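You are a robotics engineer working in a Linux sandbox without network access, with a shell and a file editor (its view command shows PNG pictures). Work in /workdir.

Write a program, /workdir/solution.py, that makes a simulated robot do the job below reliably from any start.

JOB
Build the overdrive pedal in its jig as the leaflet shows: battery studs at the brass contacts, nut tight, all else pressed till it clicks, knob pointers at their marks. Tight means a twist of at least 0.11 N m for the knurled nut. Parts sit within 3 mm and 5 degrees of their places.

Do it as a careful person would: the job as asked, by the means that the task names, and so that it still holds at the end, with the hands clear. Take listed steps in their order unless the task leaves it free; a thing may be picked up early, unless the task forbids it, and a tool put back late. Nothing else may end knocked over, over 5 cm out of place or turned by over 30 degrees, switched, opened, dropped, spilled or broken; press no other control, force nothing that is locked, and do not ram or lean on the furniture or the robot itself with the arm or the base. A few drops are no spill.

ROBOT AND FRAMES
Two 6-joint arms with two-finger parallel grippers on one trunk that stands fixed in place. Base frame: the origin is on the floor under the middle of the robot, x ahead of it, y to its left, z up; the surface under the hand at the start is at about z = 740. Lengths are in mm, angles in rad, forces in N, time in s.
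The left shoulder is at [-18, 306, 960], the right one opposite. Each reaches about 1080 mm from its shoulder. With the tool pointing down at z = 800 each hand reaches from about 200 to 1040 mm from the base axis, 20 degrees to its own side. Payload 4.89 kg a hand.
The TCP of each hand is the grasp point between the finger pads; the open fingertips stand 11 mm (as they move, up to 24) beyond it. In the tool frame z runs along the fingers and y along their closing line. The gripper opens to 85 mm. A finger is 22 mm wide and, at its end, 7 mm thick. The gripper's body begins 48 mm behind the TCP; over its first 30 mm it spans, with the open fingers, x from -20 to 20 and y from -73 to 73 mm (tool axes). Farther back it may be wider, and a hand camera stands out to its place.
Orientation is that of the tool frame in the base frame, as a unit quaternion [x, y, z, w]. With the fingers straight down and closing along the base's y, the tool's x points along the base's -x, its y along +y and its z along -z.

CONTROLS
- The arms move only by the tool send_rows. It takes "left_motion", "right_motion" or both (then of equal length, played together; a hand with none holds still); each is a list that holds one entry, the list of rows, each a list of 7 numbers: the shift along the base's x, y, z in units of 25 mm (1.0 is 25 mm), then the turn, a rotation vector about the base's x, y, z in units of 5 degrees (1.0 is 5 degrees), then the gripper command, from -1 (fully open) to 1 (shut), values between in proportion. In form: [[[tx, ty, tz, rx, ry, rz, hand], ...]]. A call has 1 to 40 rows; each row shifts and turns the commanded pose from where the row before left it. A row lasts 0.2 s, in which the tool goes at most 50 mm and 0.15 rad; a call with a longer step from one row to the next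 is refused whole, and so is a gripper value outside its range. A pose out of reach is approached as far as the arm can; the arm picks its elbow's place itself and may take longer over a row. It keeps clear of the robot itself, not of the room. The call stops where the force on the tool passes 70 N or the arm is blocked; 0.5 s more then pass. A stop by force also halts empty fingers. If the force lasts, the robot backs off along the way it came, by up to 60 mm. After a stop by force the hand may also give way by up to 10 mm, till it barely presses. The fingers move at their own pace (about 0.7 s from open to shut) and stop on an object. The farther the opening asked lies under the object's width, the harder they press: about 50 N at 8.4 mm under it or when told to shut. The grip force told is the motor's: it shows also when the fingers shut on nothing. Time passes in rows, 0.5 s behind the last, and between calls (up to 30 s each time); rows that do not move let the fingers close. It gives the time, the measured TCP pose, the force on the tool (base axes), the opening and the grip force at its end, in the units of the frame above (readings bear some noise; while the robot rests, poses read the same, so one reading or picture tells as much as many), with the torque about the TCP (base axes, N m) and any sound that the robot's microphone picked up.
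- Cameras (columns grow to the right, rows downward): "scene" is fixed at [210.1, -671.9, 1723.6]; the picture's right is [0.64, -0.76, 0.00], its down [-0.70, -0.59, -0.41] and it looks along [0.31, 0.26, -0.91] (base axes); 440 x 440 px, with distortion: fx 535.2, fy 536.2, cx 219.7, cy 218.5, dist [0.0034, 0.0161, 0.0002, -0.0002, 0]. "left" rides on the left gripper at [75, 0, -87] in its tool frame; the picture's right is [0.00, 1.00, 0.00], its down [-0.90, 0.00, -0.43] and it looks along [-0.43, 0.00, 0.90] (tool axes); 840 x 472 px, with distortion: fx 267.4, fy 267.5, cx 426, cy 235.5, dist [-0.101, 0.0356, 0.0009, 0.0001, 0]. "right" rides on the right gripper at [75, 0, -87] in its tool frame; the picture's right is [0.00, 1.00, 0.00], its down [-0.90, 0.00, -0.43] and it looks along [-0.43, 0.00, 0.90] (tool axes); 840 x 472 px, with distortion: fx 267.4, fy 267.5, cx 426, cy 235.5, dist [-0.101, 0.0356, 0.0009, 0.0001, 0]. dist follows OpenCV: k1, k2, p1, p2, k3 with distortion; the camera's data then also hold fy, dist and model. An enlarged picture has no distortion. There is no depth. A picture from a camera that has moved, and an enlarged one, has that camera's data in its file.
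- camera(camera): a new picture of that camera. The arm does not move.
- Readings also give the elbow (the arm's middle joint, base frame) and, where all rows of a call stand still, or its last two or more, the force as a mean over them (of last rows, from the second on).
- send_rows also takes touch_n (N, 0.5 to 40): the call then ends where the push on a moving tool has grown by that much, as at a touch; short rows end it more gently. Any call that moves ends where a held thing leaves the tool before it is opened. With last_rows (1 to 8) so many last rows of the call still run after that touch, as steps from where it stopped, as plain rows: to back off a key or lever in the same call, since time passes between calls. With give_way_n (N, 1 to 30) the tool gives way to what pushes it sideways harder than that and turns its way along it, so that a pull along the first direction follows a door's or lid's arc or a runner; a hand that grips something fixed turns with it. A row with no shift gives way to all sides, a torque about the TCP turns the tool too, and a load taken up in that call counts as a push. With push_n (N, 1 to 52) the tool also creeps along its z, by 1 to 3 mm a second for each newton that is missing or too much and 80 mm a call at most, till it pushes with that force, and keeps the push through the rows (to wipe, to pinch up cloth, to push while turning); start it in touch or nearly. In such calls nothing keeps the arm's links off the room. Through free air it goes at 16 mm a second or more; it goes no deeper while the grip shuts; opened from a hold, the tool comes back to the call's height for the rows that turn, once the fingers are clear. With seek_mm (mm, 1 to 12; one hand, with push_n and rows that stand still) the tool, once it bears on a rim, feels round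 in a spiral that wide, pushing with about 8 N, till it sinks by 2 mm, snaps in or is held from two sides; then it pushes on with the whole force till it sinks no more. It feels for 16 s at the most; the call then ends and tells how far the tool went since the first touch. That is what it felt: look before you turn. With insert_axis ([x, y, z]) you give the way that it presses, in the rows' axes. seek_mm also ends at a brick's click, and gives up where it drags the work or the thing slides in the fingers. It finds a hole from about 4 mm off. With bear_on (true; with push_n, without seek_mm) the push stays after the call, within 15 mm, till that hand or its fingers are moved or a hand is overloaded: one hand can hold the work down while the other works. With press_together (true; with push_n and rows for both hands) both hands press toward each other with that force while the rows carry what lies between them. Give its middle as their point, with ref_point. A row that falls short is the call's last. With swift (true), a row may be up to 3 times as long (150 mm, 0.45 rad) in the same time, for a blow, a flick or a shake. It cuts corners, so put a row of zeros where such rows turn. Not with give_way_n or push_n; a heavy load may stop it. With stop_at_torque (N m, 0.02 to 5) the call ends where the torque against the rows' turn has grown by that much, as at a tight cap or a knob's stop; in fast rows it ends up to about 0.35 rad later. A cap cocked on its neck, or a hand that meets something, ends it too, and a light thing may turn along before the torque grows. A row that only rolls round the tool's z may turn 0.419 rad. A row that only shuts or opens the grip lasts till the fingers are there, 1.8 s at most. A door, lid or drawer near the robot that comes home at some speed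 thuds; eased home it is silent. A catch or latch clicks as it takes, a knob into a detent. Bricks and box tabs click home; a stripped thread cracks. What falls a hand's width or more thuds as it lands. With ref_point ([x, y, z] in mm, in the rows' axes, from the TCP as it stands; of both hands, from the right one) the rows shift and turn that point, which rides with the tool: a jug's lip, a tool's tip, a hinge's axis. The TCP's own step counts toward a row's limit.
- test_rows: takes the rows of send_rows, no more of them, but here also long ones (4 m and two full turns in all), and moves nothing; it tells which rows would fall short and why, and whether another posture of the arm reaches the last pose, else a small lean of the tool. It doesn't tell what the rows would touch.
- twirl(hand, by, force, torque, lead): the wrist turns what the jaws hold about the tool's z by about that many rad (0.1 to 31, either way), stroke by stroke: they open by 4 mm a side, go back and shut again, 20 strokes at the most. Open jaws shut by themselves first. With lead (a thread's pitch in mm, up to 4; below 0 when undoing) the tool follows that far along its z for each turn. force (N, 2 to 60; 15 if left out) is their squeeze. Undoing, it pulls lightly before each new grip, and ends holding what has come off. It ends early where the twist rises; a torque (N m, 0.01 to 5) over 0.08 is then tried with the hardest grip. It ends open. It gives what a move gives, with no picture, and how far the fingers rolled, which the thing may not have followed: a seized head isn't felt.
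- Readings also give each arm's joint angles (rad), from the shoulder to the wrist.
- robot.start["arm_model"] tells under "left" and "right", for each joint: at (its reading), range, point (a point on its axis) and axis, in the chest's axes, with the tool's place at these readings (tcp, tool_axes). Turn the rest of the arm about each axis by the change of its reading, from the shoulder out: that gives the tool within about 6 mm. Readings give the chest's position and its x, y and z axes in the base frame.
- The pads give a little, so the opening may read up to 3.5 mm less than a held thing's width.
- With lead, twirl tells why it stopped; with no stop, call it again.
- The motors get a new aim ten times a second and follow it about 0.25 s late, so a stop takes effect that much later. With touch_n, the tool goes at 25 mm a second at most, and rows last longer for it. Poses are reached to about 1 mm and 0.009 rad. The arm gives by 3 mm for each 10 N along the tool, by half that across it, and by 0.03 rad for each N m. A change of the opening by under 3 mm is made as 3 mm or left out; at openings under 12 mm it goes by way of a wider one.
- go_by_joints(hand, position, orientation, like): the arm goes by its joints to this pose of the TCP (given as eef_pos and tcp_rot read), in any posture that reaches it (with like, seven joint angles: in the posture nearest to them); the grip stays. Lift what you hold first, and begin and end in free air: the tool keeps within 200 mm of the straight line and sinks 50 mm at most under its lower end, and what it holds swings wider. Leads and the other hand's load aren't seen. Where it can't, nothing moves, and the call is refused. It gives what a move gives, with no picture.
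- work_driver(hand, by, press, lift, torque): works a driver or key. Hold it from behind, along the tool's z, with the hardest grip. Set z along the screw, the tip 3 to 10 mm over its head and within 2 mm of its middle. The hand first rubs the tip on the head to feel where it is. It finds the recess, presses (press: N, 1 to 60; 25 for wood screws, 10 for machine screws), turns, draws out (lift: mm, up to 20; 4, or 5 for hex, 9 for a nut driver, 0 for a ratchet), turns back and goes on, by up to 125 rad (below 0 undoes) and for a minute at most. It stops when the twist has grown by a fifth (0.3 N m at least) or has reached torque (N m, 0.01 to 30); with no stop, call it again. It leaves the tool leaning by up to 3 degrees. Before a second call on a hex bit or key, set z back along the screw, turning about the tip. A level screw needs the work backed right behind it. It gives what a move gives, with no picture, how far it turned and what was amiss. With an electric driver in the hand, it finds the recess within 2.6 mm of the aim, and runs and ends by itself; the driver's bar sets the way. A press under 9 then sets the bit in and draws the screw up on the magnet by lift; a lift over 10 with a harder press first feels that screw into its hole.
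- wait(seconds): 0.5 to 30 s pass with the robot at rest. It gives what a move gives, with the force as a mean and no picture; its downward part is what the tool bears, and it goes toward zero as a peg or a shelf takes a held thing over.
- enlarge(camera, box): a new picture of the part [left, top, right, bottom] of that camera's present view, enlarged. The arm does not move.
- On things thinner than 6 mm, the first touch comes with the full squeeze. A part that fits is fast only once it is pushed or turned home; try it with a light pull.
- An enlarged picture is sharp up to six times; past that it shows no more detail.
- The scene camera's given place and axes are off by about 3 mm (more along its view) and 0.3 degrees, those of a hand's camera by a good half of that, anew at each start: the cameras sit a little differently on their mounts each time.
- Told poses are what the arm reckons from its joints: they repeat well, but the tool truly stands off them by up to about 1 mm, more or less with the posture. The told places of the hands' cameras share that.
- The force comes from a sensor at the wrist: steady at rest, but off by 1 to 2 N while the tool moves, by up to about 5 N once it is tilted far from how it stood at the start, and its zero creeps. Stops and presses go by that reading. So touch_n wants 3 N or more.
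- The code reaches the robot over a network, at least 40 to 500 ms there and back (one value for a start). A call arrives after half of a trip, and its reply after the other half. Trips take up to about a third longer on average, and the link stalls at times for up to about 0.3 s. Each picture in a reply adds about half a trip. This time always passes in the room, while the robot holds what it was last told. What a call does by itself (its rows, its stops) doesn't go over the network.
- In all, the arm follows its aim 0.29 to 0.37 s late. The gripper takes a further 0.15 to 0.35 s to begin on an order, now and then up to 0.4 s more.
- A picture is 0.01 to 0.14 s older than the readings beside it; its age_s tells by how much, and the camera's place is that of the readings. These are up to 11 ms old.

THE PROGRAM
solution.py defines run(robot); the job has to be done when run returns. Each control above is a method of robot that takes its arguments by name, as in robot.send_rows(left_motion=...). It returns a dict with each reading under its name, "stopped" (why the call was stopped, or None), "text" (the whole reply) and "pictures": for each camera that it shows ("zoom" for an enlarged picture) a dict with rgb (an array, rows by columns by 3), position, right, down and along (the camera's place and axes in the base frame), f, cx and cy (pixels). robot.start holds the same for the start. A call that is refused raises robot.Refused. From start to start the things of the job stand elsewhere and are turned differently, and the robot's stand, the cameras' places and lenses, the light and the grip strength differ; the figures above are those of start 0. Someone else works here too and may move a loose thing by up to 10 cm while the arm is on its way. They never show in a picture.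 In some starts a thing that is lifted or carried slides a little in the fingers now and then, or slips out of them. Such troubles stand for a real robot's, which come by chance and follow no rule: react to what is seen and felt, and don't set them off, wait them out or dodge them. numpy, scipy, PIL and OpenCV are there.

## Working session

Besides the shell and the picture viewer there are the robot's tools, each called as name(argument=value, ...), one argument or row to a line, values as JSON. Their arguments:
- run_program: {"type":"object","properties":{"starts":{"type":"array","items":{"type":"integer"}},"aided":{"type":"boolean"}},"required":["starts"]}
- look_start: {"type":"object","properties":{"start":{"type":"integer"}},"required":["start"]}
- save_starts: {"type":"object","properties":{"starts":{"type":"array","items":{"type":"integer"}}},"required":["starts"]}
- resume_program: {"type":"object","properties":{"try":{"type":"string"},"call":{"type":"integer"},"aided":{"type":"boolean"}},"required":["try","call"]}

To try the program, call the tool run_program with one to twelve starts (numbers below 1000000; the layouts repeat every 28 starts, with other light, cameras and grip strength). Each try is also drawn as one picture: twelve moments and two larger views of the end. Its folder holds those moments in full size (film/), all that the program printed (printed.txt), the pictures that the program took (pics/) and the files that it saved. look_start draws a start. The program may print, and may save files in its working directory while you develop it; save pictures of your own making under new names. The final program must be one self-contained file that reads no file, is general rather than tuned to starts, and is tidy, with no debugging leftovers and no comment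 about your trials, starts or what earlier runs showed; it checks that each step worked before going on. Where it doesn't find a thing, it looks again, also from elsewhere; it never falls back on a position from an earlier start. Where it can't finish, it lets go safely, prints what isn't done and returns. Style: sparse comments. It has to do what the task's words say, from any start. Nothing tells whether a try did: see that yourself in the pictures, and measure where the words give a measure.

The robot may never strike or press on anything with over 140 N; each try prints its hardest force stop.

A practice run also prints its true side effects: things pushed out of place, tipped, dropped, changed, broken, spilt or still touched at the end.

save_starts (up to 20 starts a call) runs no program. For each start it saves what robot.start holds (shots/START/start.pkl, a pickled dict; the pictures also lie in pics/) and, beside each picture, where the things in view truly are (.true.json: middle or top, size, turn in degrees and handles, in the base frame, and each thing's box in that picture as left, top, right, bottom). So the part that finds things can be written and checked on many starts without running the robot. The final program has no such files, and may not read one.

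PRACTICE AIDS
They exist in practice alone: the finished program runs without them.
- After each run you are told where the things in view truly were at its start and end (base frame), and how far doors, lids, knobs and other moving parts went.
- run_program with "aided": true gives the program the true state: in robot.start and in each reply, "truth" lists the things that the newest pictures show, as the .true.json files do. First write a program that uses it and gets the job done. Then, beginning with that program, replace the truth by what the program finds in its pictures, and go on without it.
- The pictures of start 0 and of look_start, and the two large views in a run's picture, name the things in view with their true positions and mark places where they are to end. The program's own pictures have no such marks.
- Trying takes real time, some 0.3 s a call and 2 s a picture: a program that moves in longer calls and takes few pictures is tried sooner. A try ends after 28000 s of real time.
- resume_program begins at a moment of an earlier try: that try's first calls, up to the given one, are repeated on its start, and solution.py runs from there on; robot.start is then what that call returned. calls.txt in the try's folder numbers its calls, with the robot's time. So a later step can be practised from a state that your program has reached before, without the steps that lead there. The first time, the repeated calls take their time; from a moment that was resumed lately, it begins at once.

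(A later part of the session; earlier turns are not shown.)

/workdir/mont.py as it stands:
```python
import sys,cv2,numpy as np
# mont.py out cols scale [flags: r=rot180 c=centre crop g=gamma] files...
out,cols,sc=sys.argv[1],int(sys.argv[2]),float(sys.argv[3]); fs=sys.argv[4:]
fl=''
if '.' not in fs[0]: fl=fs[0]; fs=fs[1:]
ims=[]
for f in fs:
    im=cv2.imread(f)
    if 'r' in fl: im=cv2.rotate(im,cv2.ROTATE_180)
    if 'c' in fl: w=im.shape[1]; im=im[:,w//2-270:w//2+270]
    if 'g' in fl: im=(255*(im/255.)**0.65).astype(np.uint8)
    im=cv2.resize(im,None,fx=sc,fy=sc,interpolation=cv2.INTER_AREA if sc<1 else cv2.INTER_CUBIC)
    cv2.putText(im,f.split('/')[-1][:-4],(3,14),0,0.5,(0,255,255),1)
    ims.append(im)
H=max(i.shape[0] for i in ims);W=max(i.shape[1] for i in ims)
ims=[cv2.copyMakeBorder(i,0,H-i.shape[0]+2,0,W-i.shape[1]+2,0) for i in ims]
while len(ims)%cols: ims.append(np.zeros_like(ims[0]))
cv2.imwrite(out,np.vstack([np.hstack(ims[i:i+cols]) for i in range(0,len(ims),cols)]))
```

View /workdir/tmp/a.png

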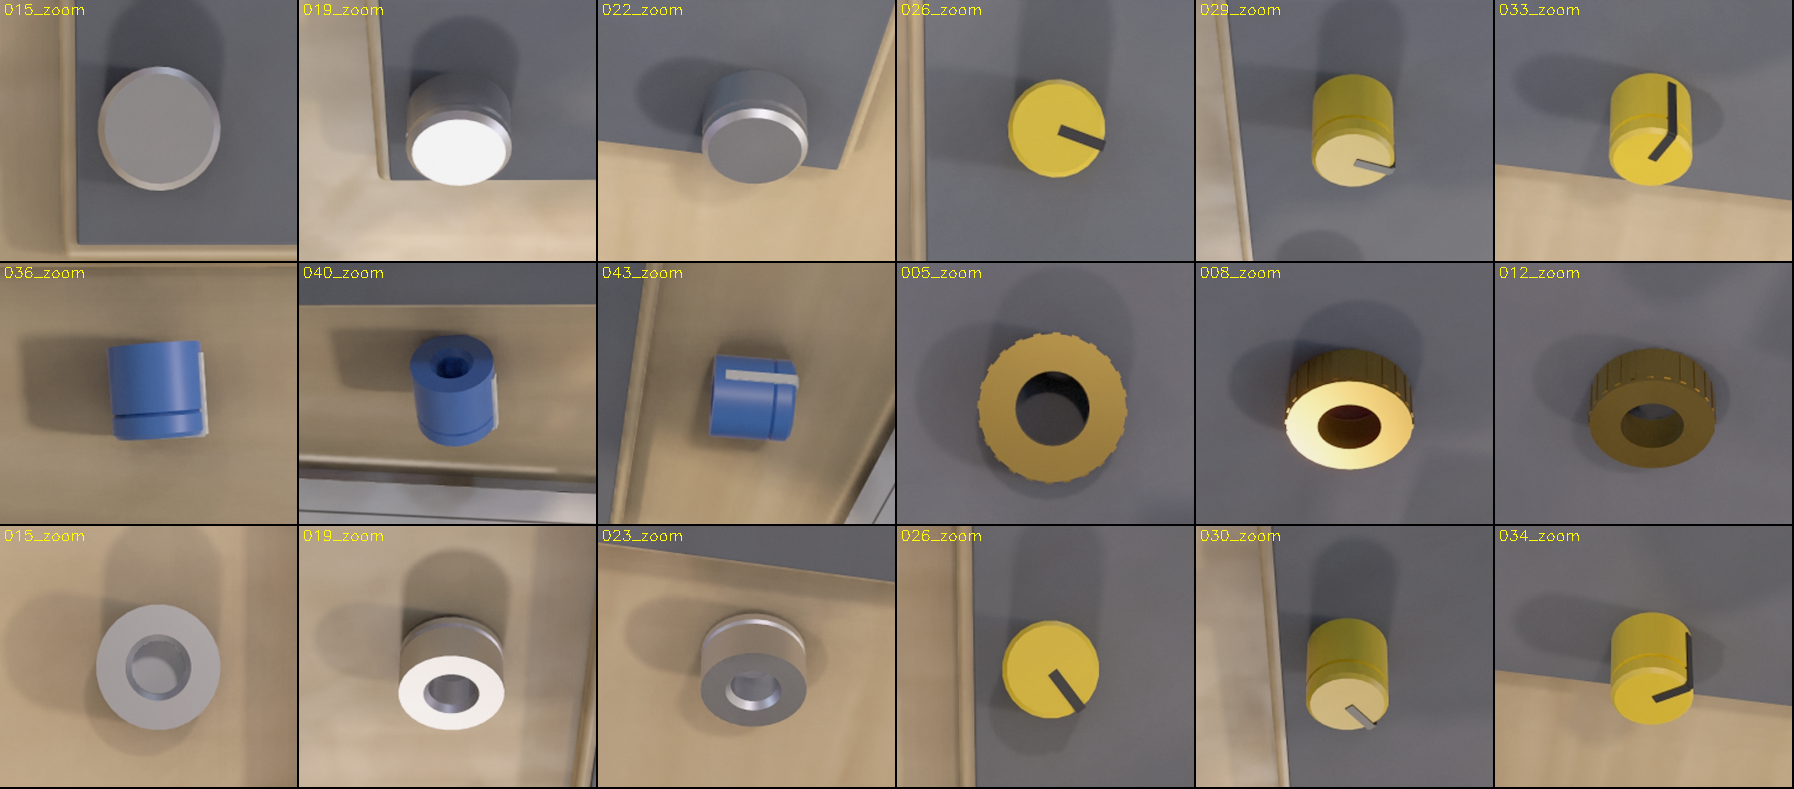

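```bash
cd /workdir; mkdir -p src
cat > src/a_geom.py <<'E'
"""Builds the overdrive pedal: finds each part with the hand cameras, sets it upright if need be, and fits it."""
import itertools

import cv2
import numpy as np
from scipy import ndimage
from scipy.spatial.transform import Rotation

X, Y, Z = np.eye(3)
DEG = np.pi / 180


class Trouble(Exception):
    """A step did not work out."""


# ---------------------------------------------------------------- poses (4 x 4 matrices)

def unit(v):
    return np.asarray(v, float) / (np.linalg.norm(v) + 1e-12)


def pose(position=(0, 0, 0), rotation=None):
    T = np.eye(4)
    T[:3, 3] = position
    if rotation is not None:
        T[:3, :3] = rotation
    return T


def rot(vector):
    return cv2.Rodrigues(np.asarray(vector, float))[0]


def rotvec(R):
    return Rotation.from_matrix(R[:3, :3]).as_rotvec()


def turn(vector, about=(0, 0, 0)):
    R = rot(vector)
    return pose(about - R @ about, R)


def flat(x, y, z, yaw=0.0):
    return pose((x, y, z), rot(Z * yaw))


def inv(T):
    return pose(-T[:3, :3].T @ T[:3, 3], T[:3, :3].T)


def apply(T, points):
    return np.asarray(points, float) @ T[:3, :3].T + T[:3, 3]


def shifted(T, by):
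    return pose(T[:3, 3] + by, T[:3, :3])


def angle(a, b):
    return float(np.arccos(np.clip(unit(a) @ unit(b), -1, 1)))


def angle_about(axis, a, b):
    return float(np.arctan2(axis @ np.cross(a, b), a @ b - (a @ axis) * (b @ axis)))


def swing(a, b):
    """The smallest rotation that takes direction a to direction b."""
    axis = np.cross(a, b)
    if np.linalg.norm(axis) < 1e-9:
        axis = np.cross(a, X if abs(unit(a)[0]) < 0.9 else Y)
    return rot(unit(axis) * angle(a, b))


def wrap(a):
    return (a + np.pi) % (2 * np.pi) - np.pi


def heading(v):
    return float(np.arctan2(v[1], v[0]))


def level(a):
    return np.array([np.cos(a), np.sin(a), 0.0])


def hand_axes(yaw, lean=0.0):
    """Fingers down, the camera looking toward yaw; a positive lean lowers the camera's side."""
    return rot(Z * yaw) @ rot(-Y * lean) @ np.diag([-1.0, 1.0, -1.0])


E
cat > src/d_arm.py <<'E'
# ---------------------------------------------------------------- arms

class Kinematics:
    """Forward and inverse kinematics of one arm, in the posture family that it starts in."""

    def __init__(self, model, chest):
        real = [i for i, a in enumerate(model['axis']) if np.linalg.norm(a) > 0.5]
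        self.points = apply(chest, np.array(model['point'])[real])
        self.axes = np.array([unit(chest[:3, :3] @ model['axis'][i]) for i in real])
        self.zero = np.array(model['at'])[real]
        self.limits = np.array(model['range'])[real]
        self.tool = chest @ pose(model['tcp'], Rotation.from_matrix(np.transpose(model['tool_axes'])).as_matrix())
        p, a = self.points, self.axes
        self.base = p[0]
        self.wrist = p[5] + a[5] * ((p[4] - p[5]) @ a[5])
        self.offset = (self.wrist - p[0]) @ a[1]
        self.ahead = np.cross(a[1], Z) * np.sign(np.cross(a[1], Z) @ (self.wrist - p[0]))

    def forward(self, joints):
        T = np.eye(4)
        for p, a, q in zip(self.points, self.axes, joints - self.zero):
            T = T @ turn(a * q, p)
        return T @ self.tool

    def inverse(self, T):
        p, a, n = self.points, self.axes, self.axes[1]
        G = T @ inv(self.tool)
        to_wrist = (apply(G, self.wrist) - p[0]) * (1, 1, 0)
        radial = to_wrist @ to_wrist - self.offset ** 2
        if radial < 100 ** 2:
            return None
        q = np.zeros(6)
        q[0] = angle_about(a[0], self.ahead * np.sqrt(radial) + n * self.offset, to_wrist)
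        G = turn(-a[0] * q[0], p[0]) @ G
        roll_axis = G[:3, :3] @ a[5]
        if abs(roll_axis @ n) > 0.95:
            return None
        pitch = angle_about(n, np.cross(n, a[5]), np.cross(n, roll_axis))
        rest = rot(-n * pitch) @ G[:3, :3]
        q[4] = angle_about(a[4], a[5], rest @ a[5])
        q[5] = angle_about(a[5], n, rot(-a[4] * q[4]) @ rest @ n)
        goal = apply(G, self.wrist) + rot(n * pitch) @ (p[3] - self.wrist) - p[1]
        upper, fore, goal = (v - n * (v @ n) for v in (p[2] - p[1], p[3] - p[2], goal))
        bend = (goal @ goal - upper @ upper - fore @ fore) / (2 * np.linalg.norm(upper) * np.linalg.norm(fore))
        if abs(bend) > 1:
            return None
        bent = angle_about(n, upper, fore)
        elbow = np.sign(bent) * np.arccos(bend) - bent
        shoulder = angle_about(n, upper + rot(n * elbow) @ fore, goal)
        q[1:4] = np.array([shoulder, elbow, pitch - shoulder - elbow]) * np.sign(a[1:4] @ n)
        middle = self.limits.mean(axis=1)
        return wrap(q + self.zero - middle) + middle

    def reaches(self, T, slack=1.0):
        q = self.inverse(T)
        margin = np.array([0.1, 0.1, 0.06, 0.1, 0.1, 0.06]) * slack
        return (q is not None and q[2] > 0.2 * slack + 0.1
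                and bool(np.all((q > self.limits[:, 0] + margin) & (q < self.limits[:, 1] - margin))))

    def path(self, start, goal, step):
        """Poses along a straight line; the roll goes the way round that the wrist allows."""
        q0, q1 = self.inverse(start), self.inverse(goal)
        lean = rotvec(swing(start[:3, 2], goal[:3, 2]))
        roll = angle_about(goal[:3, 2], rot(lean) @ start[:3, 0], goal[:3, 0])
        if q0 is not None and q1 is not None:
            wanted = (q1[5] - q0[5]) * np.sign(self.axes[5] @ self.tool[:3, 2])
            roll = wanted + wrap(roll - wanted)
        shift = goal[:3, 3] - start[:3, 3]
        count = int(np.ceil(max(np.linalg.norm(shift) / step, np.hypot(np.linalg.norm(lean), roll) / 0.13, 1)))
        return [pose(start[:3, 3] + shift * s, rot(lean * s) @ start[:3, :3] @ rot(Z * roll * s))
                for s in np.arange(1, count + 1) / count]


class Arm:
    """One arm with its gripper and camera. aim is the commanded pose, tool the measured one."""

    def __init__(self, robot, side, readings):
        self.robot, self.side, self.readings = robot, side, readings
        start = robot.start
        chest = pose(start['chest position'], np.transpose(start['chest axes']))
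        self.kin = Kinematics(start['arm_model'][side], chest)
        self.aim = self.tool
        self.grip = -1.0
        self.lens = start['pictures'][side]
        self.told_mount = inv(self.kin.tool) @ camera_pose(self.lens)
        self.mount = self.told_mount
        self.calibrated = False

    @property
    def tool(self):
        R = Rotation.from_quat(self.readings[self.side + '_tcp_rot']).as_matrix()
        return pose(self.readings[self.side + '_eef_pos'], R)

    @property
    def width(self):
        return self.readings[self.side + '_grip_width']

    @property
    def force(self):
        return np.array(self.readings[self.side + '_wrist_force'])

    def call(self, control, **arguments):
        try:
            reply = getattr(self.robot, control)(**arguments)
        except self.robot.Refused as refusal:
            raise Trouble(f'{control} was refused: {refusal}')
        self.readings.update(reply)
        return reply

    def send(self, poses, **options):
        """Plays a list of poses, each a row; gives the reply of the last call."""
        for first in range(0, len(poses), 40):
            rows = []
            for T in poses[first:first + 40]:
                spin = rotvec(T[:3, :3] @ self.aim[:3, :3].T)
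                rows.append([*map(float, (T - self.aim)[:3, 3] / 25), *map(float, spin / (5 * DEG)), self.grip])
                self.aim = T
            reply = self.call('send_rows', **{self.side + '_motion': [rows]}, **options)
            astray = np.linalg.norm((self.tool - self.aim)[:3, 3]) > 3 or np.linalg.norm(rotvec(self.tool @ inv(self.aim))) > 0.04
            if reply['stopped'] or astray or 'push_n' in options:
                self.aim = self.tool
                break
        return reply

    def move(self, *goals, step=40.0, **options):
        poses = []
        for goal in goals:
            poses += self.kin.path(poses[-1] if poses else self.aim, goal, step)
        return self.send(poses, **options)

    def set_width(self, width):
        self.grip = float(np.clip(1 - width / 42.5, -1, 1))
        return self.send([self.aim])

    def view(self, point, radius):
        """An enlarged picture of what lies within radius of a point."""
        x, y, depth = apply(inv(self.tool @ self.mount), point)
        lens = self.lens
        r2 = (x * x + y * y) / depth ** 2
        scale = lens['f'] * (1 + lens['dist'][0] * r2 + lens['dist'][1] * r2 * r2) / depth
        half = np.clip(radius * scale * np.sqrt(1 + r2), 36, 230)
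        rows, columns = lens['rgb'].shape[:2]
        u = np.clip(lens['cx'] + x * scale, half, columns - half)
        v = np.clip(lens['cy'] + y * scale, half, rows - half)
        box = [int(u - half), int(v - half), int(u + half), int(v + half)]
        picture = self.call('enlarge', camera=self.side, box=box)['pictures']['zoom']
        tool = camera_pose(picture) @ inv(self.told_mount)
        return View(picture, tool @ self.mount, tool, self.width)

    def viewpoint(self, point, distance, yaw, slant, lean=0.0):
        """The tool pose that sees a point from a distance, slant off the vertical, looking toward yaw."""
        R = hand_axes(yaw, lean)
        eye = point - distance * (np.sin(slant) * level(yaw) - np.cos(slant) * Z)
        return pose(eye - R @ self.mount[:3, 3], R)


E
cat > src/c_fit.py <<'E'
def camera_pose(picture):
    axes = np.transpose([picture['right'], picture['down'], picture['along']])
    return pose(picture['position'], Rotation.from_matrix(axes).as_matrix())
class View:
    def __init__(self,*a): pass
E
cat > build.py <<'E'
import glob,sys
s=''.join(open(f).read() for f in sorted(glob.glob('src/*.py')))
for f in sys.argv[1:]: s+='\n'+open(f).read()
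open('solution.py','w').write(s)
E
mkdir -p dev; cat > dev/collect.py <<'E'
def run(robot):
    rd=dict(robot.start); L,R=Arm(robot,'left',rd),Arm(robot,'right',rd)
    print('mount',np.round(R.told_mount,4).tolist())
    T={t['name']:t for t in robot.start['truth']}
    L.move(pose((350,450,1080),hand_axes(0.3)))
    log=[]
    def shot(n,P,half,dist,yaw,sl,lean):
        G=R.viewpoint(P,dist,yaw*DEG,sl*DEG,lean*DEG)
        if not R.kin.reaches(G): print('no reach',n,yaw,sl); return
        r=R.move(G); R.view(P,half); log.append(n)
        e=np.round((R.tool-G)[:3,3],1)
        if np.abs(e).max()>1.3: print(n,e,r['stopped'],np.round(R.kin.inverse(G),3),r['right_joint angles'])
    P=np.array(T['pedal base plate']['centre'])
    for yaw in (0,80,-80,-150):
        for sl,lean in ((10,0),(45,12)): shot('plate',P,72,220,yaw,sl,lean)
    for n,half in [('circuit board',50),('pedal cover',70),('amplifier chip',18),('block battery',30),('knurled nut',18),('foot switch cap',18),('red knob',16)]:
        P=np.array(T[n]['centre'])
        for yaw,sl,lean in ((0,5,-10),(0,50,15),(-100,50,15),(100,50,15)): shot(n,P,half,210,yaw,sl,lean)
    print(log)
    R.move(pose((480,-500,830),hand_axes(0)))
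    c=robot.start['pictures']['scene']
    for yaw,w in ((0,85),(-90,85),(-90,16)):
        R.move(pose((480,-500,830),hand_axes(yaw*DEG))); R.set_width(w)
        x,y,z=apply(inv(camera_pose(c)),(480,-500,930)); u,v=c['cx']+c['f']*x/z,c['cy']+c['f']*y/z; h=c['f']*150/z
        robot.enlarge(camera='scene',box=[int(max(0,u-h)),int(max(0,v-h)),int(u+h),int(v+h)])
    robot.camera(camera='right')
E
python3 build.py dev/collect.py; python3 - <<'E'
import pickle,numpy as np
from solution import *
d=pickle.load(open('shots/7/start.pkl','rb'))
for s in ('left','right'):
    k=Kinematics(d['arm_model'][s],pose(d['chest position']))
    for i in range(3):
        q=k.zero+np.random.uniform(-.5,.5,6); print(np.round(k.inverse(k.forward(q))-q,4))
E
```

```text
[0. 0. 0. 0. 0. 0.]
[ 0. -0.  0.  0. -0.  0.]
[ 0. -0. -0. -0.  0.  0.]
[0. 0. 0. 0. 0. 0.]
[ 0. -0.  0.  0. -0.  0.]
[ 0.  0.  0.  0. -0.  0.]
```

run_program(
  starts=[15],
  aided=true,
)

```text
start 15: the program crashed; ended at 4 s after 1 calls; force stops 0; side effects: none; picture: runs/007_start15/film.png
truly, at the start (base frame, mm): block battery middle [428.0, -258.0, 759.0], turned 179.0 degrees; circuit board middle [525.0, -341.0, 779.0], turned -90.0 degrees; amplifier chip middle [414.0, -434.0, 755.0], turned 0.0 degrees; pedal cover middle [574.0, -621.0, 765.0], turned 11.0 degrees; knurled nut middle [403.0, -558.0, 755.0], turned 173.0 degrees; foot switch cap middle [396.0, -755.0, 757.0], turned -67.0 degrees; red knob middle [440.0, -705.0, 759.0], turned 1.0 degrees; yellow knob middle [506.0, -741.0, 759.0], turned -130.0 degrees; blue knob middle [571.0, -711.0, 759.0], turned -26.0 degrees; yellow kids t-shirt middle [712.0, -23.0, 767.0], its own corners (two of the hem,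 then the upper outer ends) [[643.0, -7.0, 741.0], [778.0, 87.0, 747.0], [788.0, -49.0, 742.0], [710.0, -36.0, 741.0]], the middle of its top edge [774.0, -51.0, 746.0], 20% lying open
truly, at the end (base frame, mm): block battery middle [428.0, -258.0, 759.0], turned 179.0 degrees; circuit board middle [525.0, -341.0, 779.0], turned -90.0 degrees; amplifier chip middle [414.0, -434.0, 755.0], turned 0.0 degrees; pedal cover middle [574.0, -621.0, 765.0], turned 11.0 degrees; knurled nut middle [403.0, -558.0, 755.0], turned 173.0 degrees; foot switch cap middle [396.0, -755.0, 757.0], turned -67.0 degrees; red knob middle [440.0, -705.0, 759.0], turned 1.0 degrees; yellow knob middle [506.0, -741.0, 759.0], turned -130.0 degrees; blue knob middle [571.0, -711.0, 759.0], turned -26.0 degrees
mount [[-0.0002, -0.9033, -0.4291, 74.9596], [1.0, -0.0004, 0.0004, -0.3289], [-0.0005, -0.4291, 0.9033, -87.8999], [0.0, 0.0, 0.0, 1.0]]
Traceback (most recent call last):
  File "solution.py", line 267, in run
    P=np.array(T['pedal base plate']['centre'])
               ~^^^^^^^^^^^^^^^^^^^^
KeyError: 'pedal base plate'
```

run_program(
  starts=[7],
  aided=true,
)

```text
start 7: the program ran to its end; ended at 145 s after 82 calls; force stops 0; side effects: none; picture: runs/008_start7/film.png
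truly, at the start (base frame, mm): block battery middle [444.0, -220.0, 759.0], turned 81.0 degrees; circuit board middle [348.0, -330.0, 772.0], turned 1.0 degrees; amplifier chip middle [517.0, -401.0, 755.0], turned -166.0 degrees; pedal cover middle [493.0, -637.0, 765.0], turned -67.0 degrees; knurled nut middle [358.0, -694.0, 755.0], turned -84.0 degrees; foot switch cap middle [544.0, -773.0, 757.0], turned -83.0 degrees; red knob middle [484.0, -738.0, 759.0], turned 178.0 degrees; yellow knob middle [460.0, -810.0, 759.0], turned 61.0 degrees; blue knob middle [552.0, -731.0, 759.0], turned -125.0 degrees; pedal base plate middle [466.0, -521.0, 760.0], turned -90.0 degrees; pedal kit board middle [446.0, -521.0, 749.0], turned -90.0 degrees; yellow kids t-shirt middle [662.0, -73.0, 767.0], its own corners (two of the hem, then the upper outer ends) [[593.0, -57.0, 741.0], [728.0, 37.0, 747.0], [739.0, -99.0, 742.0], [660.0, -86.0, 741.0]], the middle of its top edge [724.0, -101.0, 746.0], 20% lying open; pedal leaflet middle [753.0, -534.0, 873.0], turned -82.0 degrees
truly, at the end (base frame, mm): block battery middle [444.0, -220.0, 759.0], turned 81.0 degrees; circuit board middle [348.0, -330.0, 772.0], turned 1.0 degrees; amplifier chip middle [517.0, -401.0, 755.0], turned -166.0 degrees; pedal cover middle [493.0, -637.0, 765.0], turned -67.0 degrees; knurled nut middle [358.0, -694.0, 755.0], turned -84.0 degrees; foot switch cap middle [544.0, -773.0, 757.0], turned -83.0 degrees; red knob middle [484.0, -738.0, 759.0], turned 178.0 degrees; yellow knob middle [460.0, -810.0, 759.0], turned 61.0 degrees; blue knob middle [552.0, -731.0, 759.0], turned -125.0 degrees; pedal base plate middle [466.0, -521.0, 760.0], turned -90.0 degrees; pedal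 kit board middle [446.0, -521.0, 749.0], turned -90.0 degrees; pedal leaflet middle [753.0, -534.0, 873.0], turned -82.0 degrees
-0.0012, -0.0004, -0.1252], [-0.0002, -0.4309, 0.9024, -87.685], [0.0, 0.0, 0.0, 1.0]]
no reach circuit board 0 50
pedal cover [1.4 0.9 0.5] None [-0.985  0.088  2.479  2.715  1.353 -0.969] [-0.981, 0.089, 0.0, 2.48, 2.719, 1.353, -0.963]
pedal cover [1.7 1.  0.8] None [-0.49   0.253  2.235  2.57   1.819  1.245] [-0.489, 0.253, 0.0, 2.232, 2.569, 1.817, 1.248]
pedal cover [1.6 0.9 0.5] None [-0.884  0.396  1.903  2.069  1.444 -2.644] [-0.881, 0.396, 0.0, 1.901, 2.068, 1.438, -2.641]
amplifier chip [ 1.5  1.5 -0.4] None [-0.216  0.287  1.967  2.083  1.608 -0.212] [-0.211, 0.291, 0.0, 1.962, 2.082, 1.609, -0.211]
amplifier chip [ 1.4  1.3 -0.1] None [-0.361  0.063  2.61   2.919  1.479 -0.35 ] [-0.356, 0.066, 0.0, 2.604, 2.915, 1.48, -0.346]
amplifier chip [ 0.9  1.8 -0.4] None [0.023 0.313 2.131 2.391 1.827 1.775] [0.026, 0.318, 0.0, 2.126, 2.388, 1.827, 1.775]
amplifier chip [ 2.2  1.1 -0.4] None [-0.497  0.272  2.147  2.254  1.367 -2.259] [-0.492, 0.278, 0.0, 2.143, 2.257, 1.367, -2.258]
block battery [ 2.1  1.2 -0.8] None [0.138 0.213 2.052 2.092 1.547 0.136] [0.14, 0.222, 0.0, 2.044, 2.091, 1.548, 0.138]
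block battery [ 2.5  1.3 -0.1] None [0.238 0.04  2.619 2.913 1.632 0.231] [0.239, 0.047, 0.0, 2.611, 2.911, 1.63, 0.23]
block battery [ 2.   1.6 -1. ] None [0.416 0.325 2.061 2.238 1.787 2.178] [0.417, 0.333, 0.0, 2.051, 2.232, 1.789, 2.18]
block battery [ 2.3  1.4 -0.6] None [-0.151  0.121  2.364  2.4    1.323 -1.907] [-0.145, 0.129, 0.0, 2.358, 2.405, 1.326, -1.899]
knurled nut [ 2.9  1.7 -0.3] None [-0.914  0.147  2.171  2.211  1.709 -0.906] [-0.908, 0.15, 0.0, 2.168, 2.211, 1.707, -0.899]
foot switch cap [0.9 1.4 0.1] None [-0.952  0.652  1.495  1.91   1.459 -2.71 ] [-0.949, 0.649, 0.0, 1.499, 1.918, 1.457, -2.712]
red knob [1.4 1.2 0.7] None [-1.136  0.218  2.323  2.654  1.334 -1.122] [-1.127, 0.218, 0.0, 2.323, 2.658, 1.34, -1.119]
red knob [1.3 1.4 0. ] None [-0.998  0.517  1.721  1.996  1.47  -2.756] [-0.997, 0.517, 0.0, 1.724, 2.0, 1.468, -2.756]
['plate', 'plate', 'plate', 'plate', 'plate', 'plate', 'plate', 'plate', 'circuit board', 'circuit board', 'circuit board', 'pedal cover', 'pedal cover', 'pedal cover', 'pedal cover', 'amplifier chip', 'amplifier chip', 'amplifier chip', 'amplifier chip', 'block battery', 'block battery', 'block battery', 'block battery', 'knurled nut', 'knurled nut', 'knurled nut', 'knurled nut', 'foot switch cap', 'foot switch cap', 'foot switch cap', 'foot switch cap', 'red knob', 'red knob', 'red knob', 'red knob']
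```

```bash
cd /workdir; D=runs/008_start7; python3 mont.py tmp/a.png 2 0.9 g $(ls $D/pics/*zoom.png | tail -3) $(ls $D/pics/*right.png | tail -1); ls $D/pics/*zoom.png | wc -l
```

```text
38
```

View /workdir/tmp/a.png

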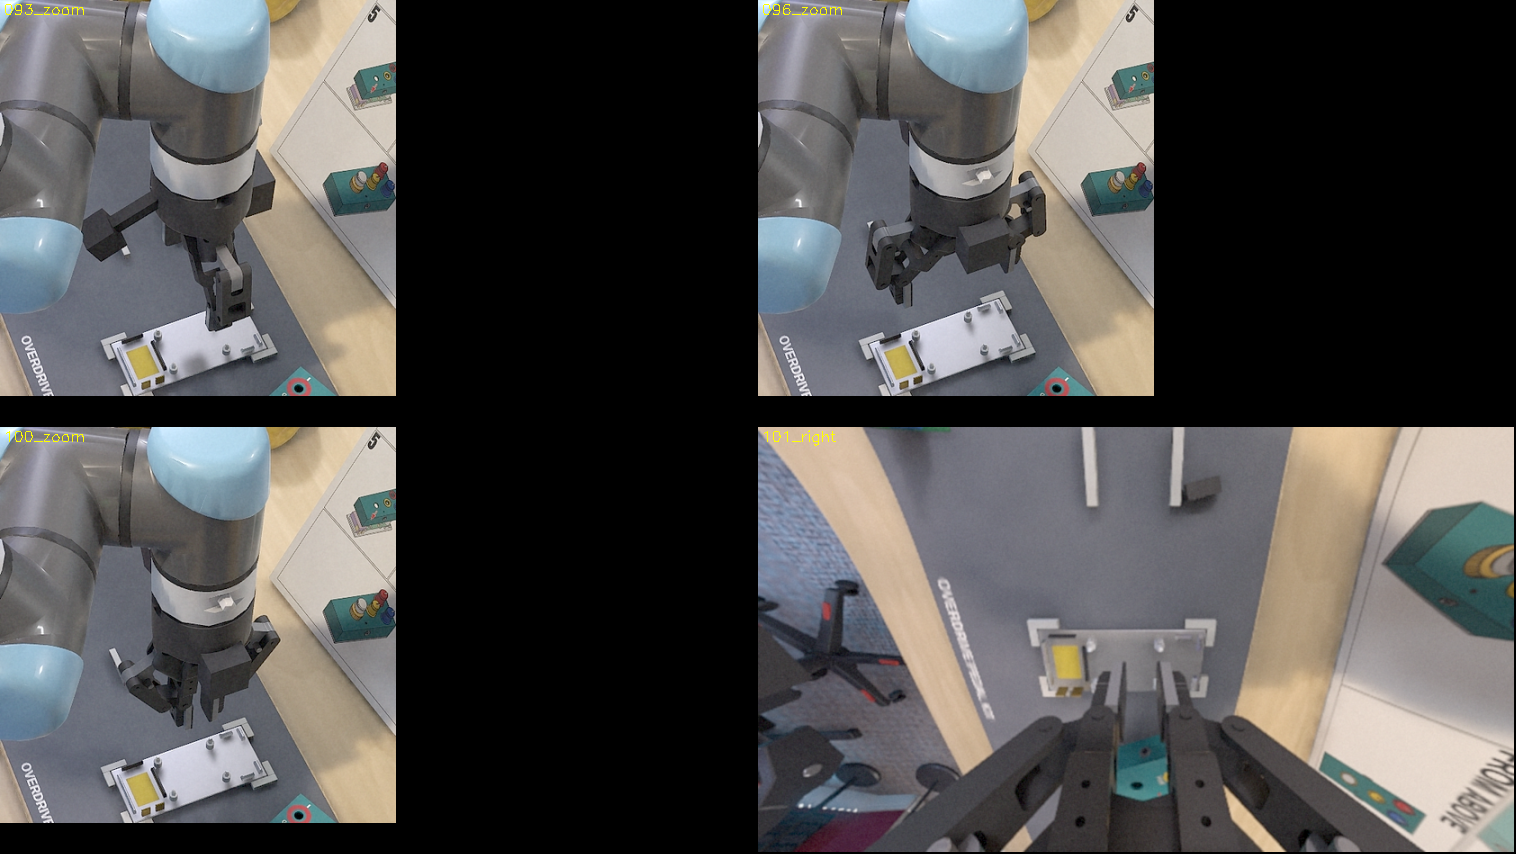

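```bash
cd /workdir; for d in runs/*; do echo $d $(stat -c '%y' $d/printed.txt $d/film.png $d/solution.py | cut -c12-19) $(stat -c '%w' $d | cut -c12-19); done; ls -l --time-style=full-iso runs/008_start7/pics | awk '{print $7,$9}' | sed -n '2,14p;80,84p'; head -20 runs/008_start7/calls.txt | tr '\n' ';'; cat runs/008_start7/pics/006_zoom.json; head -1 runs/008_start7/printed.txt
```

```text
runs/003_start1 08:59:33 00:00:00 08:59:09 08:59:09
runs/004_start1 09:01:03 00:00:00 09:00:57 09:00:57
runs/005_start7 09:06:07 00:00:00 09:02:30 09:02:30
runs/006_start0 09:14:13 00:00:00 09:08:26 09:08:26
runs/006_start8 09:10:48 00:00:00 09:08:24 09:08:24
runs/007_start15 09:19:55 00:00:00 09:19:45 09:19:45
runs/008_start7 09:27:13 00:00:00 09:21:13 09:21:13
00:00:00.000000000 000_left.json
00:00:00.000000000 000_left.png
00:00:00.000000000 000_right.json
00:00:00.000000000 000_right.png
00:00:00.000000000 000_scene.json
00:00:00.000000000 000_scene.png
00:00:00.000000000 004_zoom.json
00:00:00.000000000 004_zoom.png
00:00:00.000000000 006_zoom.json
00:00:00.000000000 006_zoom.png
00:00:00.000000000 008_zoom.json
00:00:00.000000000 008_zoom.png
00:00:00.000000000 011_zoom.json
00:00:00.000000000 096_zoom.json
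00:00:00.000000000 096_zoom.png
00:00:00.000000000 100_zoom.json
00:00:00.000000000 100_zoom.png
00:00:00.000000000 101_right.json
1 3.5 s send_rows;2 5.5 s send_rows;3 5.6 s enlarge;4 7.0 s send_rows;5 7.0 s enlarge;6 10.1 s send_rows;7 10.2 s enlarge;8 11.6 s send_rows;9 11.7 s enlarge;10 16.9 s send_rows;11 16.9 s enlarge;12 18.3 s send_rows;13 18.4 s enlarge;14 21.2 s send_rows;15 21.3 s enlarge;16 22.9 s send_rows;17 22.9 s enlarge;18 27.9 s send_rows;19 28.0 s enlarge;20 31.6 s send_rows;{"position": [310.4, -521.4, 915.3], "right": [-0.0006, 1.0, -0.001], "down": [0.7917, 0.001, 0.611], "along": [0.611, -0.0005, -0.7917], "f": 695.0, "cx": 419.9, "cy": 143.9, "age_s": 0.046}mount [[-0.0013, -0.9024, -0.4309, 75.2997], [1.0, -0.0012, -0.0004, -0.1252], [-0.0002, -0.4309, 0.9024, -87.685], [0.0, 0.0, 0.0, 1.0]]
```

```bash
cd /workdir
cat > tmp/tri.py <<'E'
import json,numpy as np,sys
sys.path.insert(0,'/workdir')
from solution import *
def cam(n): return json.load(open(f'runs/005_start7/pics/{n:03d}_zoom.json'))
tile={4:(0,0),8:(1,0),11:(2,0),19:(0,1),22:(1,1),29:(2,1),32:(0,2),36:(1,2),39:(2,2)}
def ray(n,u,v):
    c=cam(n); i,j=tile[n]; u=u-542*i+150; v=v-477*j
    T=camera_pose(c); return T[:3,3],unit(T[:3,:3]@[(u-c['cx'])/c['f'],(v-c['cy'])/c['f'],1])
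def tri(F,name,*obs):
    A=np.zeros((3,3));b=np.zeros(3)
    for o in obs:
        p,d=ray(*o); M=np.eye(3)-np.outer(d,d); A+=M;b+=M@p
    print(name,np.round(apply(inv(F),np.linalg.solve(A,b)),1))
def at(F,name,z,*obs):
    out=[]
    for o in obs:
        p,d=ray(*o); p=apply(inv(F),p); d=F[:3,:3].T@d; out.append(np.round(p+d*(z-p[2])/d[2],1).tolist())
    print(name,out)
F=flat(466,-521,751,-90*DEG)
tri(F,'plate c',(4,177,35),(8,699,50)); tri(F,'plate c',(4,356,443),(8,884,360))
tri(F,'yel',(4,220,66),(8,754,86),(11,1538,203));tri(F,'yel',(4,319,135),(8,866,150),(11,1459,270))
tri(F,'post',(4,209,175),(8,747,212),(11,1434,221));tri(F,'post',(4,330,342),(8,868,326),(11,1266,306))
tri(F,'brk',(4,379,463),(8,906,370),(11,1149,310));tri(F,'brk',(4,152,9),(8,665,19),(11,1610,149))
tri(F,'contact',(4,183,56),(8,711,98),(11,1550,202));tri(F,'blackwall',(4,220,148),(8,757,171))
at(F,'plate',3,(4,177,35),(4,363,35),(4,356,443),(4,184,443))
at(F,'brk',3,(4,152,9),(4,228,9),(4,228,33),(4,152,92),(4,176,92),(4,386,9),(4,164,463),(4,379,463))
at(F,'walls',8,(4,202,42),(4,337,51),(4,220,148),(4,319,152),(4,350,62),(4,354,134),(4,182,56),(4,186,87),(4,183,102),(4,187,134),(4,192,376),(4,202,413),(4,195,426),(4,232,436))
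F=flat(348,-330,751,1*DEG)
tri(F,'bc',(19,96,628),(22,622,585),(29,1266,785));tri(F,'bc',(19,440,624),(22,997,583),(29,1237,509))
tri(F,'shaft m',(19,296,724),(22,838,759),(29,1354,749));tri(F,'shaft',(19,426,648),(22,972,693),(29,1271,653));tri(F,'shaft',(19,423,797),(22,959,816),(29,1434,650))
tri(F,'pot m',(19,294,724),(22,836,714),(29,1353,695));tri(F,'plunger',(19,108,729),(22,648,789),(29,1356,894))
tri(F,'cube',(19,84,686),(22,622,683),(29,1319,833));tri(F,'cube',(19,168,767),(22,707,750),(29,1395,757))
tri(F,'cap',(19,271,807),(22,813,761),(29,1440,682));tri(F,'sock',(19,183,681),(22,720,653),(29,1309,745))
at(F,'holes',1.6,(19,112,647),(19,116,801),(19,325,646),(19,325,799),(19,102,647),(19,102,822))
at(F,'sock',6,(19,183,681),(19,241,769),(19,192,681),(19,232,769)); at(F,'pot',24,(19,259,724),(19,329,724));at(F,'shaft',40,(19,281,724),(19,311,724));at(F,'pl',43,(19,86,729),(19,130,729));at(F,'bush',32,(19,122,701),(19,122,754))
F=flat(493,-637,751,-67*DEG)
tri(F,'hole',(32,247,1142),(36,788,1195),(39,1409,1220))
at(F,'cover',28,(32,90,1027),(32,441,1363),(32,247,1142),(32,224,1142),(32,298,1265),(32,285,1265),(32,274,1265),(32,262,1265),(32,379,1327),(32,284,1365),(32,207,1220),(32,313,1300),(32,317,1311))
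E
python3 tmp/tri.py
```

```text
plate c [ 27.6 -61.1   4.9]
plate c [-26.8  63.6   6.1]
yel [ 14.7 -52.5   7.1]
yel [-14.4 -32.7   6.6]
post [ 17.8 -20.7  17.9]
post [-17.7  28.4  18.5]
brk [-35.1  70.7   5.6]
brk [ 34.1 -68.8   6.3]
contact [ 24.  -53.5  15.4]
blackwall [ 15.1 -28.    9.4]
plate [[27.6, -61.7, 3.0], [-27.9, -61.6, 3.0], [-27.8, 64.7, 3.0], [28.3, 64.5, 3.0]]
brk [[34.9, -69.0, 3.0], [12.3, -69.0, 3.0], [12.4, -62.2, 3.0], [35.6, -45.3, 3.0], [28.3, -45.3, 3.0], [-34.7, -68.9, 3.0], [35.0, 71.2, 3.0], [-35.5, 71.5, 3.0]]
walls [[19.7, -58.2, 8.0], [-19.7, -55.7, 8.0], [14.9, -28.2, 8.0], [-14.7, -27.0, 8.0], [-23.6, -52.6, 8.0], [-25.1, -32.2, 8.0], [25.7, -54.4, 8.0], [24.7, -45.7, 8.0], [25.6, -41.4, 8.0], [24.6, -32.3, 8.0], [24.6, 41.2, 8.0], [21.7, 53.1, 8.0], [24.0, 57.3, 8.0], [12.3, 60.6, 8.0]]
bc [-22.6 -40.2   3. ]
bc [-21.6  39.5   2.7]
shaft m [ 0.6  5.  34.5]
shaft [-14.1  30.8  34.4]
shaft [15.8 30.6 34.6]
pot m [ 0.4  4.9 18.6]
plunger [  0.4 -31.8  43.9]
cube [ -8.7 -40.   19.4]
cube [ 10.5 -23.1  13. ]
cap [19.4 -0.3  9.5]
sock [ -9.9 -19.7   9.5]
holes [[-17.3, -36.7, 1.6], [18.7, -37.2, 1.6], [-16.7, 13.0, 1.6], [19.1, 12.7, 1.6], [-17.4, -39.0, 1.6], [23.7, -40.8, 1.6]]
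sock [[-9.1, -20.0, 6.0], [11.3, -7.1, 6.0], [-9.0, -17.9, 6.0], [11.3, -9.1, 6.0]]
pot [[0.9, -2.5, 24.0], [1.2, 12.3, 24.0]]
shaft [[0.9, 1.9, 40.0], [1.0, 7.8, 40.0]]
pl [[1.2, -35.5, 43.0], [1.4, -27.1, 43.0]]
bush [[-4.2, -30.1, 32.0], [6.5, -30.5, 32.0]]
hole [  0.3 -16.8  29.2]
cover [[28.0, -61.5, 28.0], [-27.0, 63.9, 28.0], [0.5, -16.6, 28.0], [6.5, -19.1, 28.0], [0.6, 20.9, 28.0], [4.1, 19.5, 28.0], [7.0, 18.3, 28.0], [10.1, 16.9, 28.0], [-14.2, 46.8, 28.0], [15.7, 46.6, 28.0], [19.6, -1.0, 28.0], [0.5, 32.0, 28.0], [0.7, 35.5, 28.0]]
```

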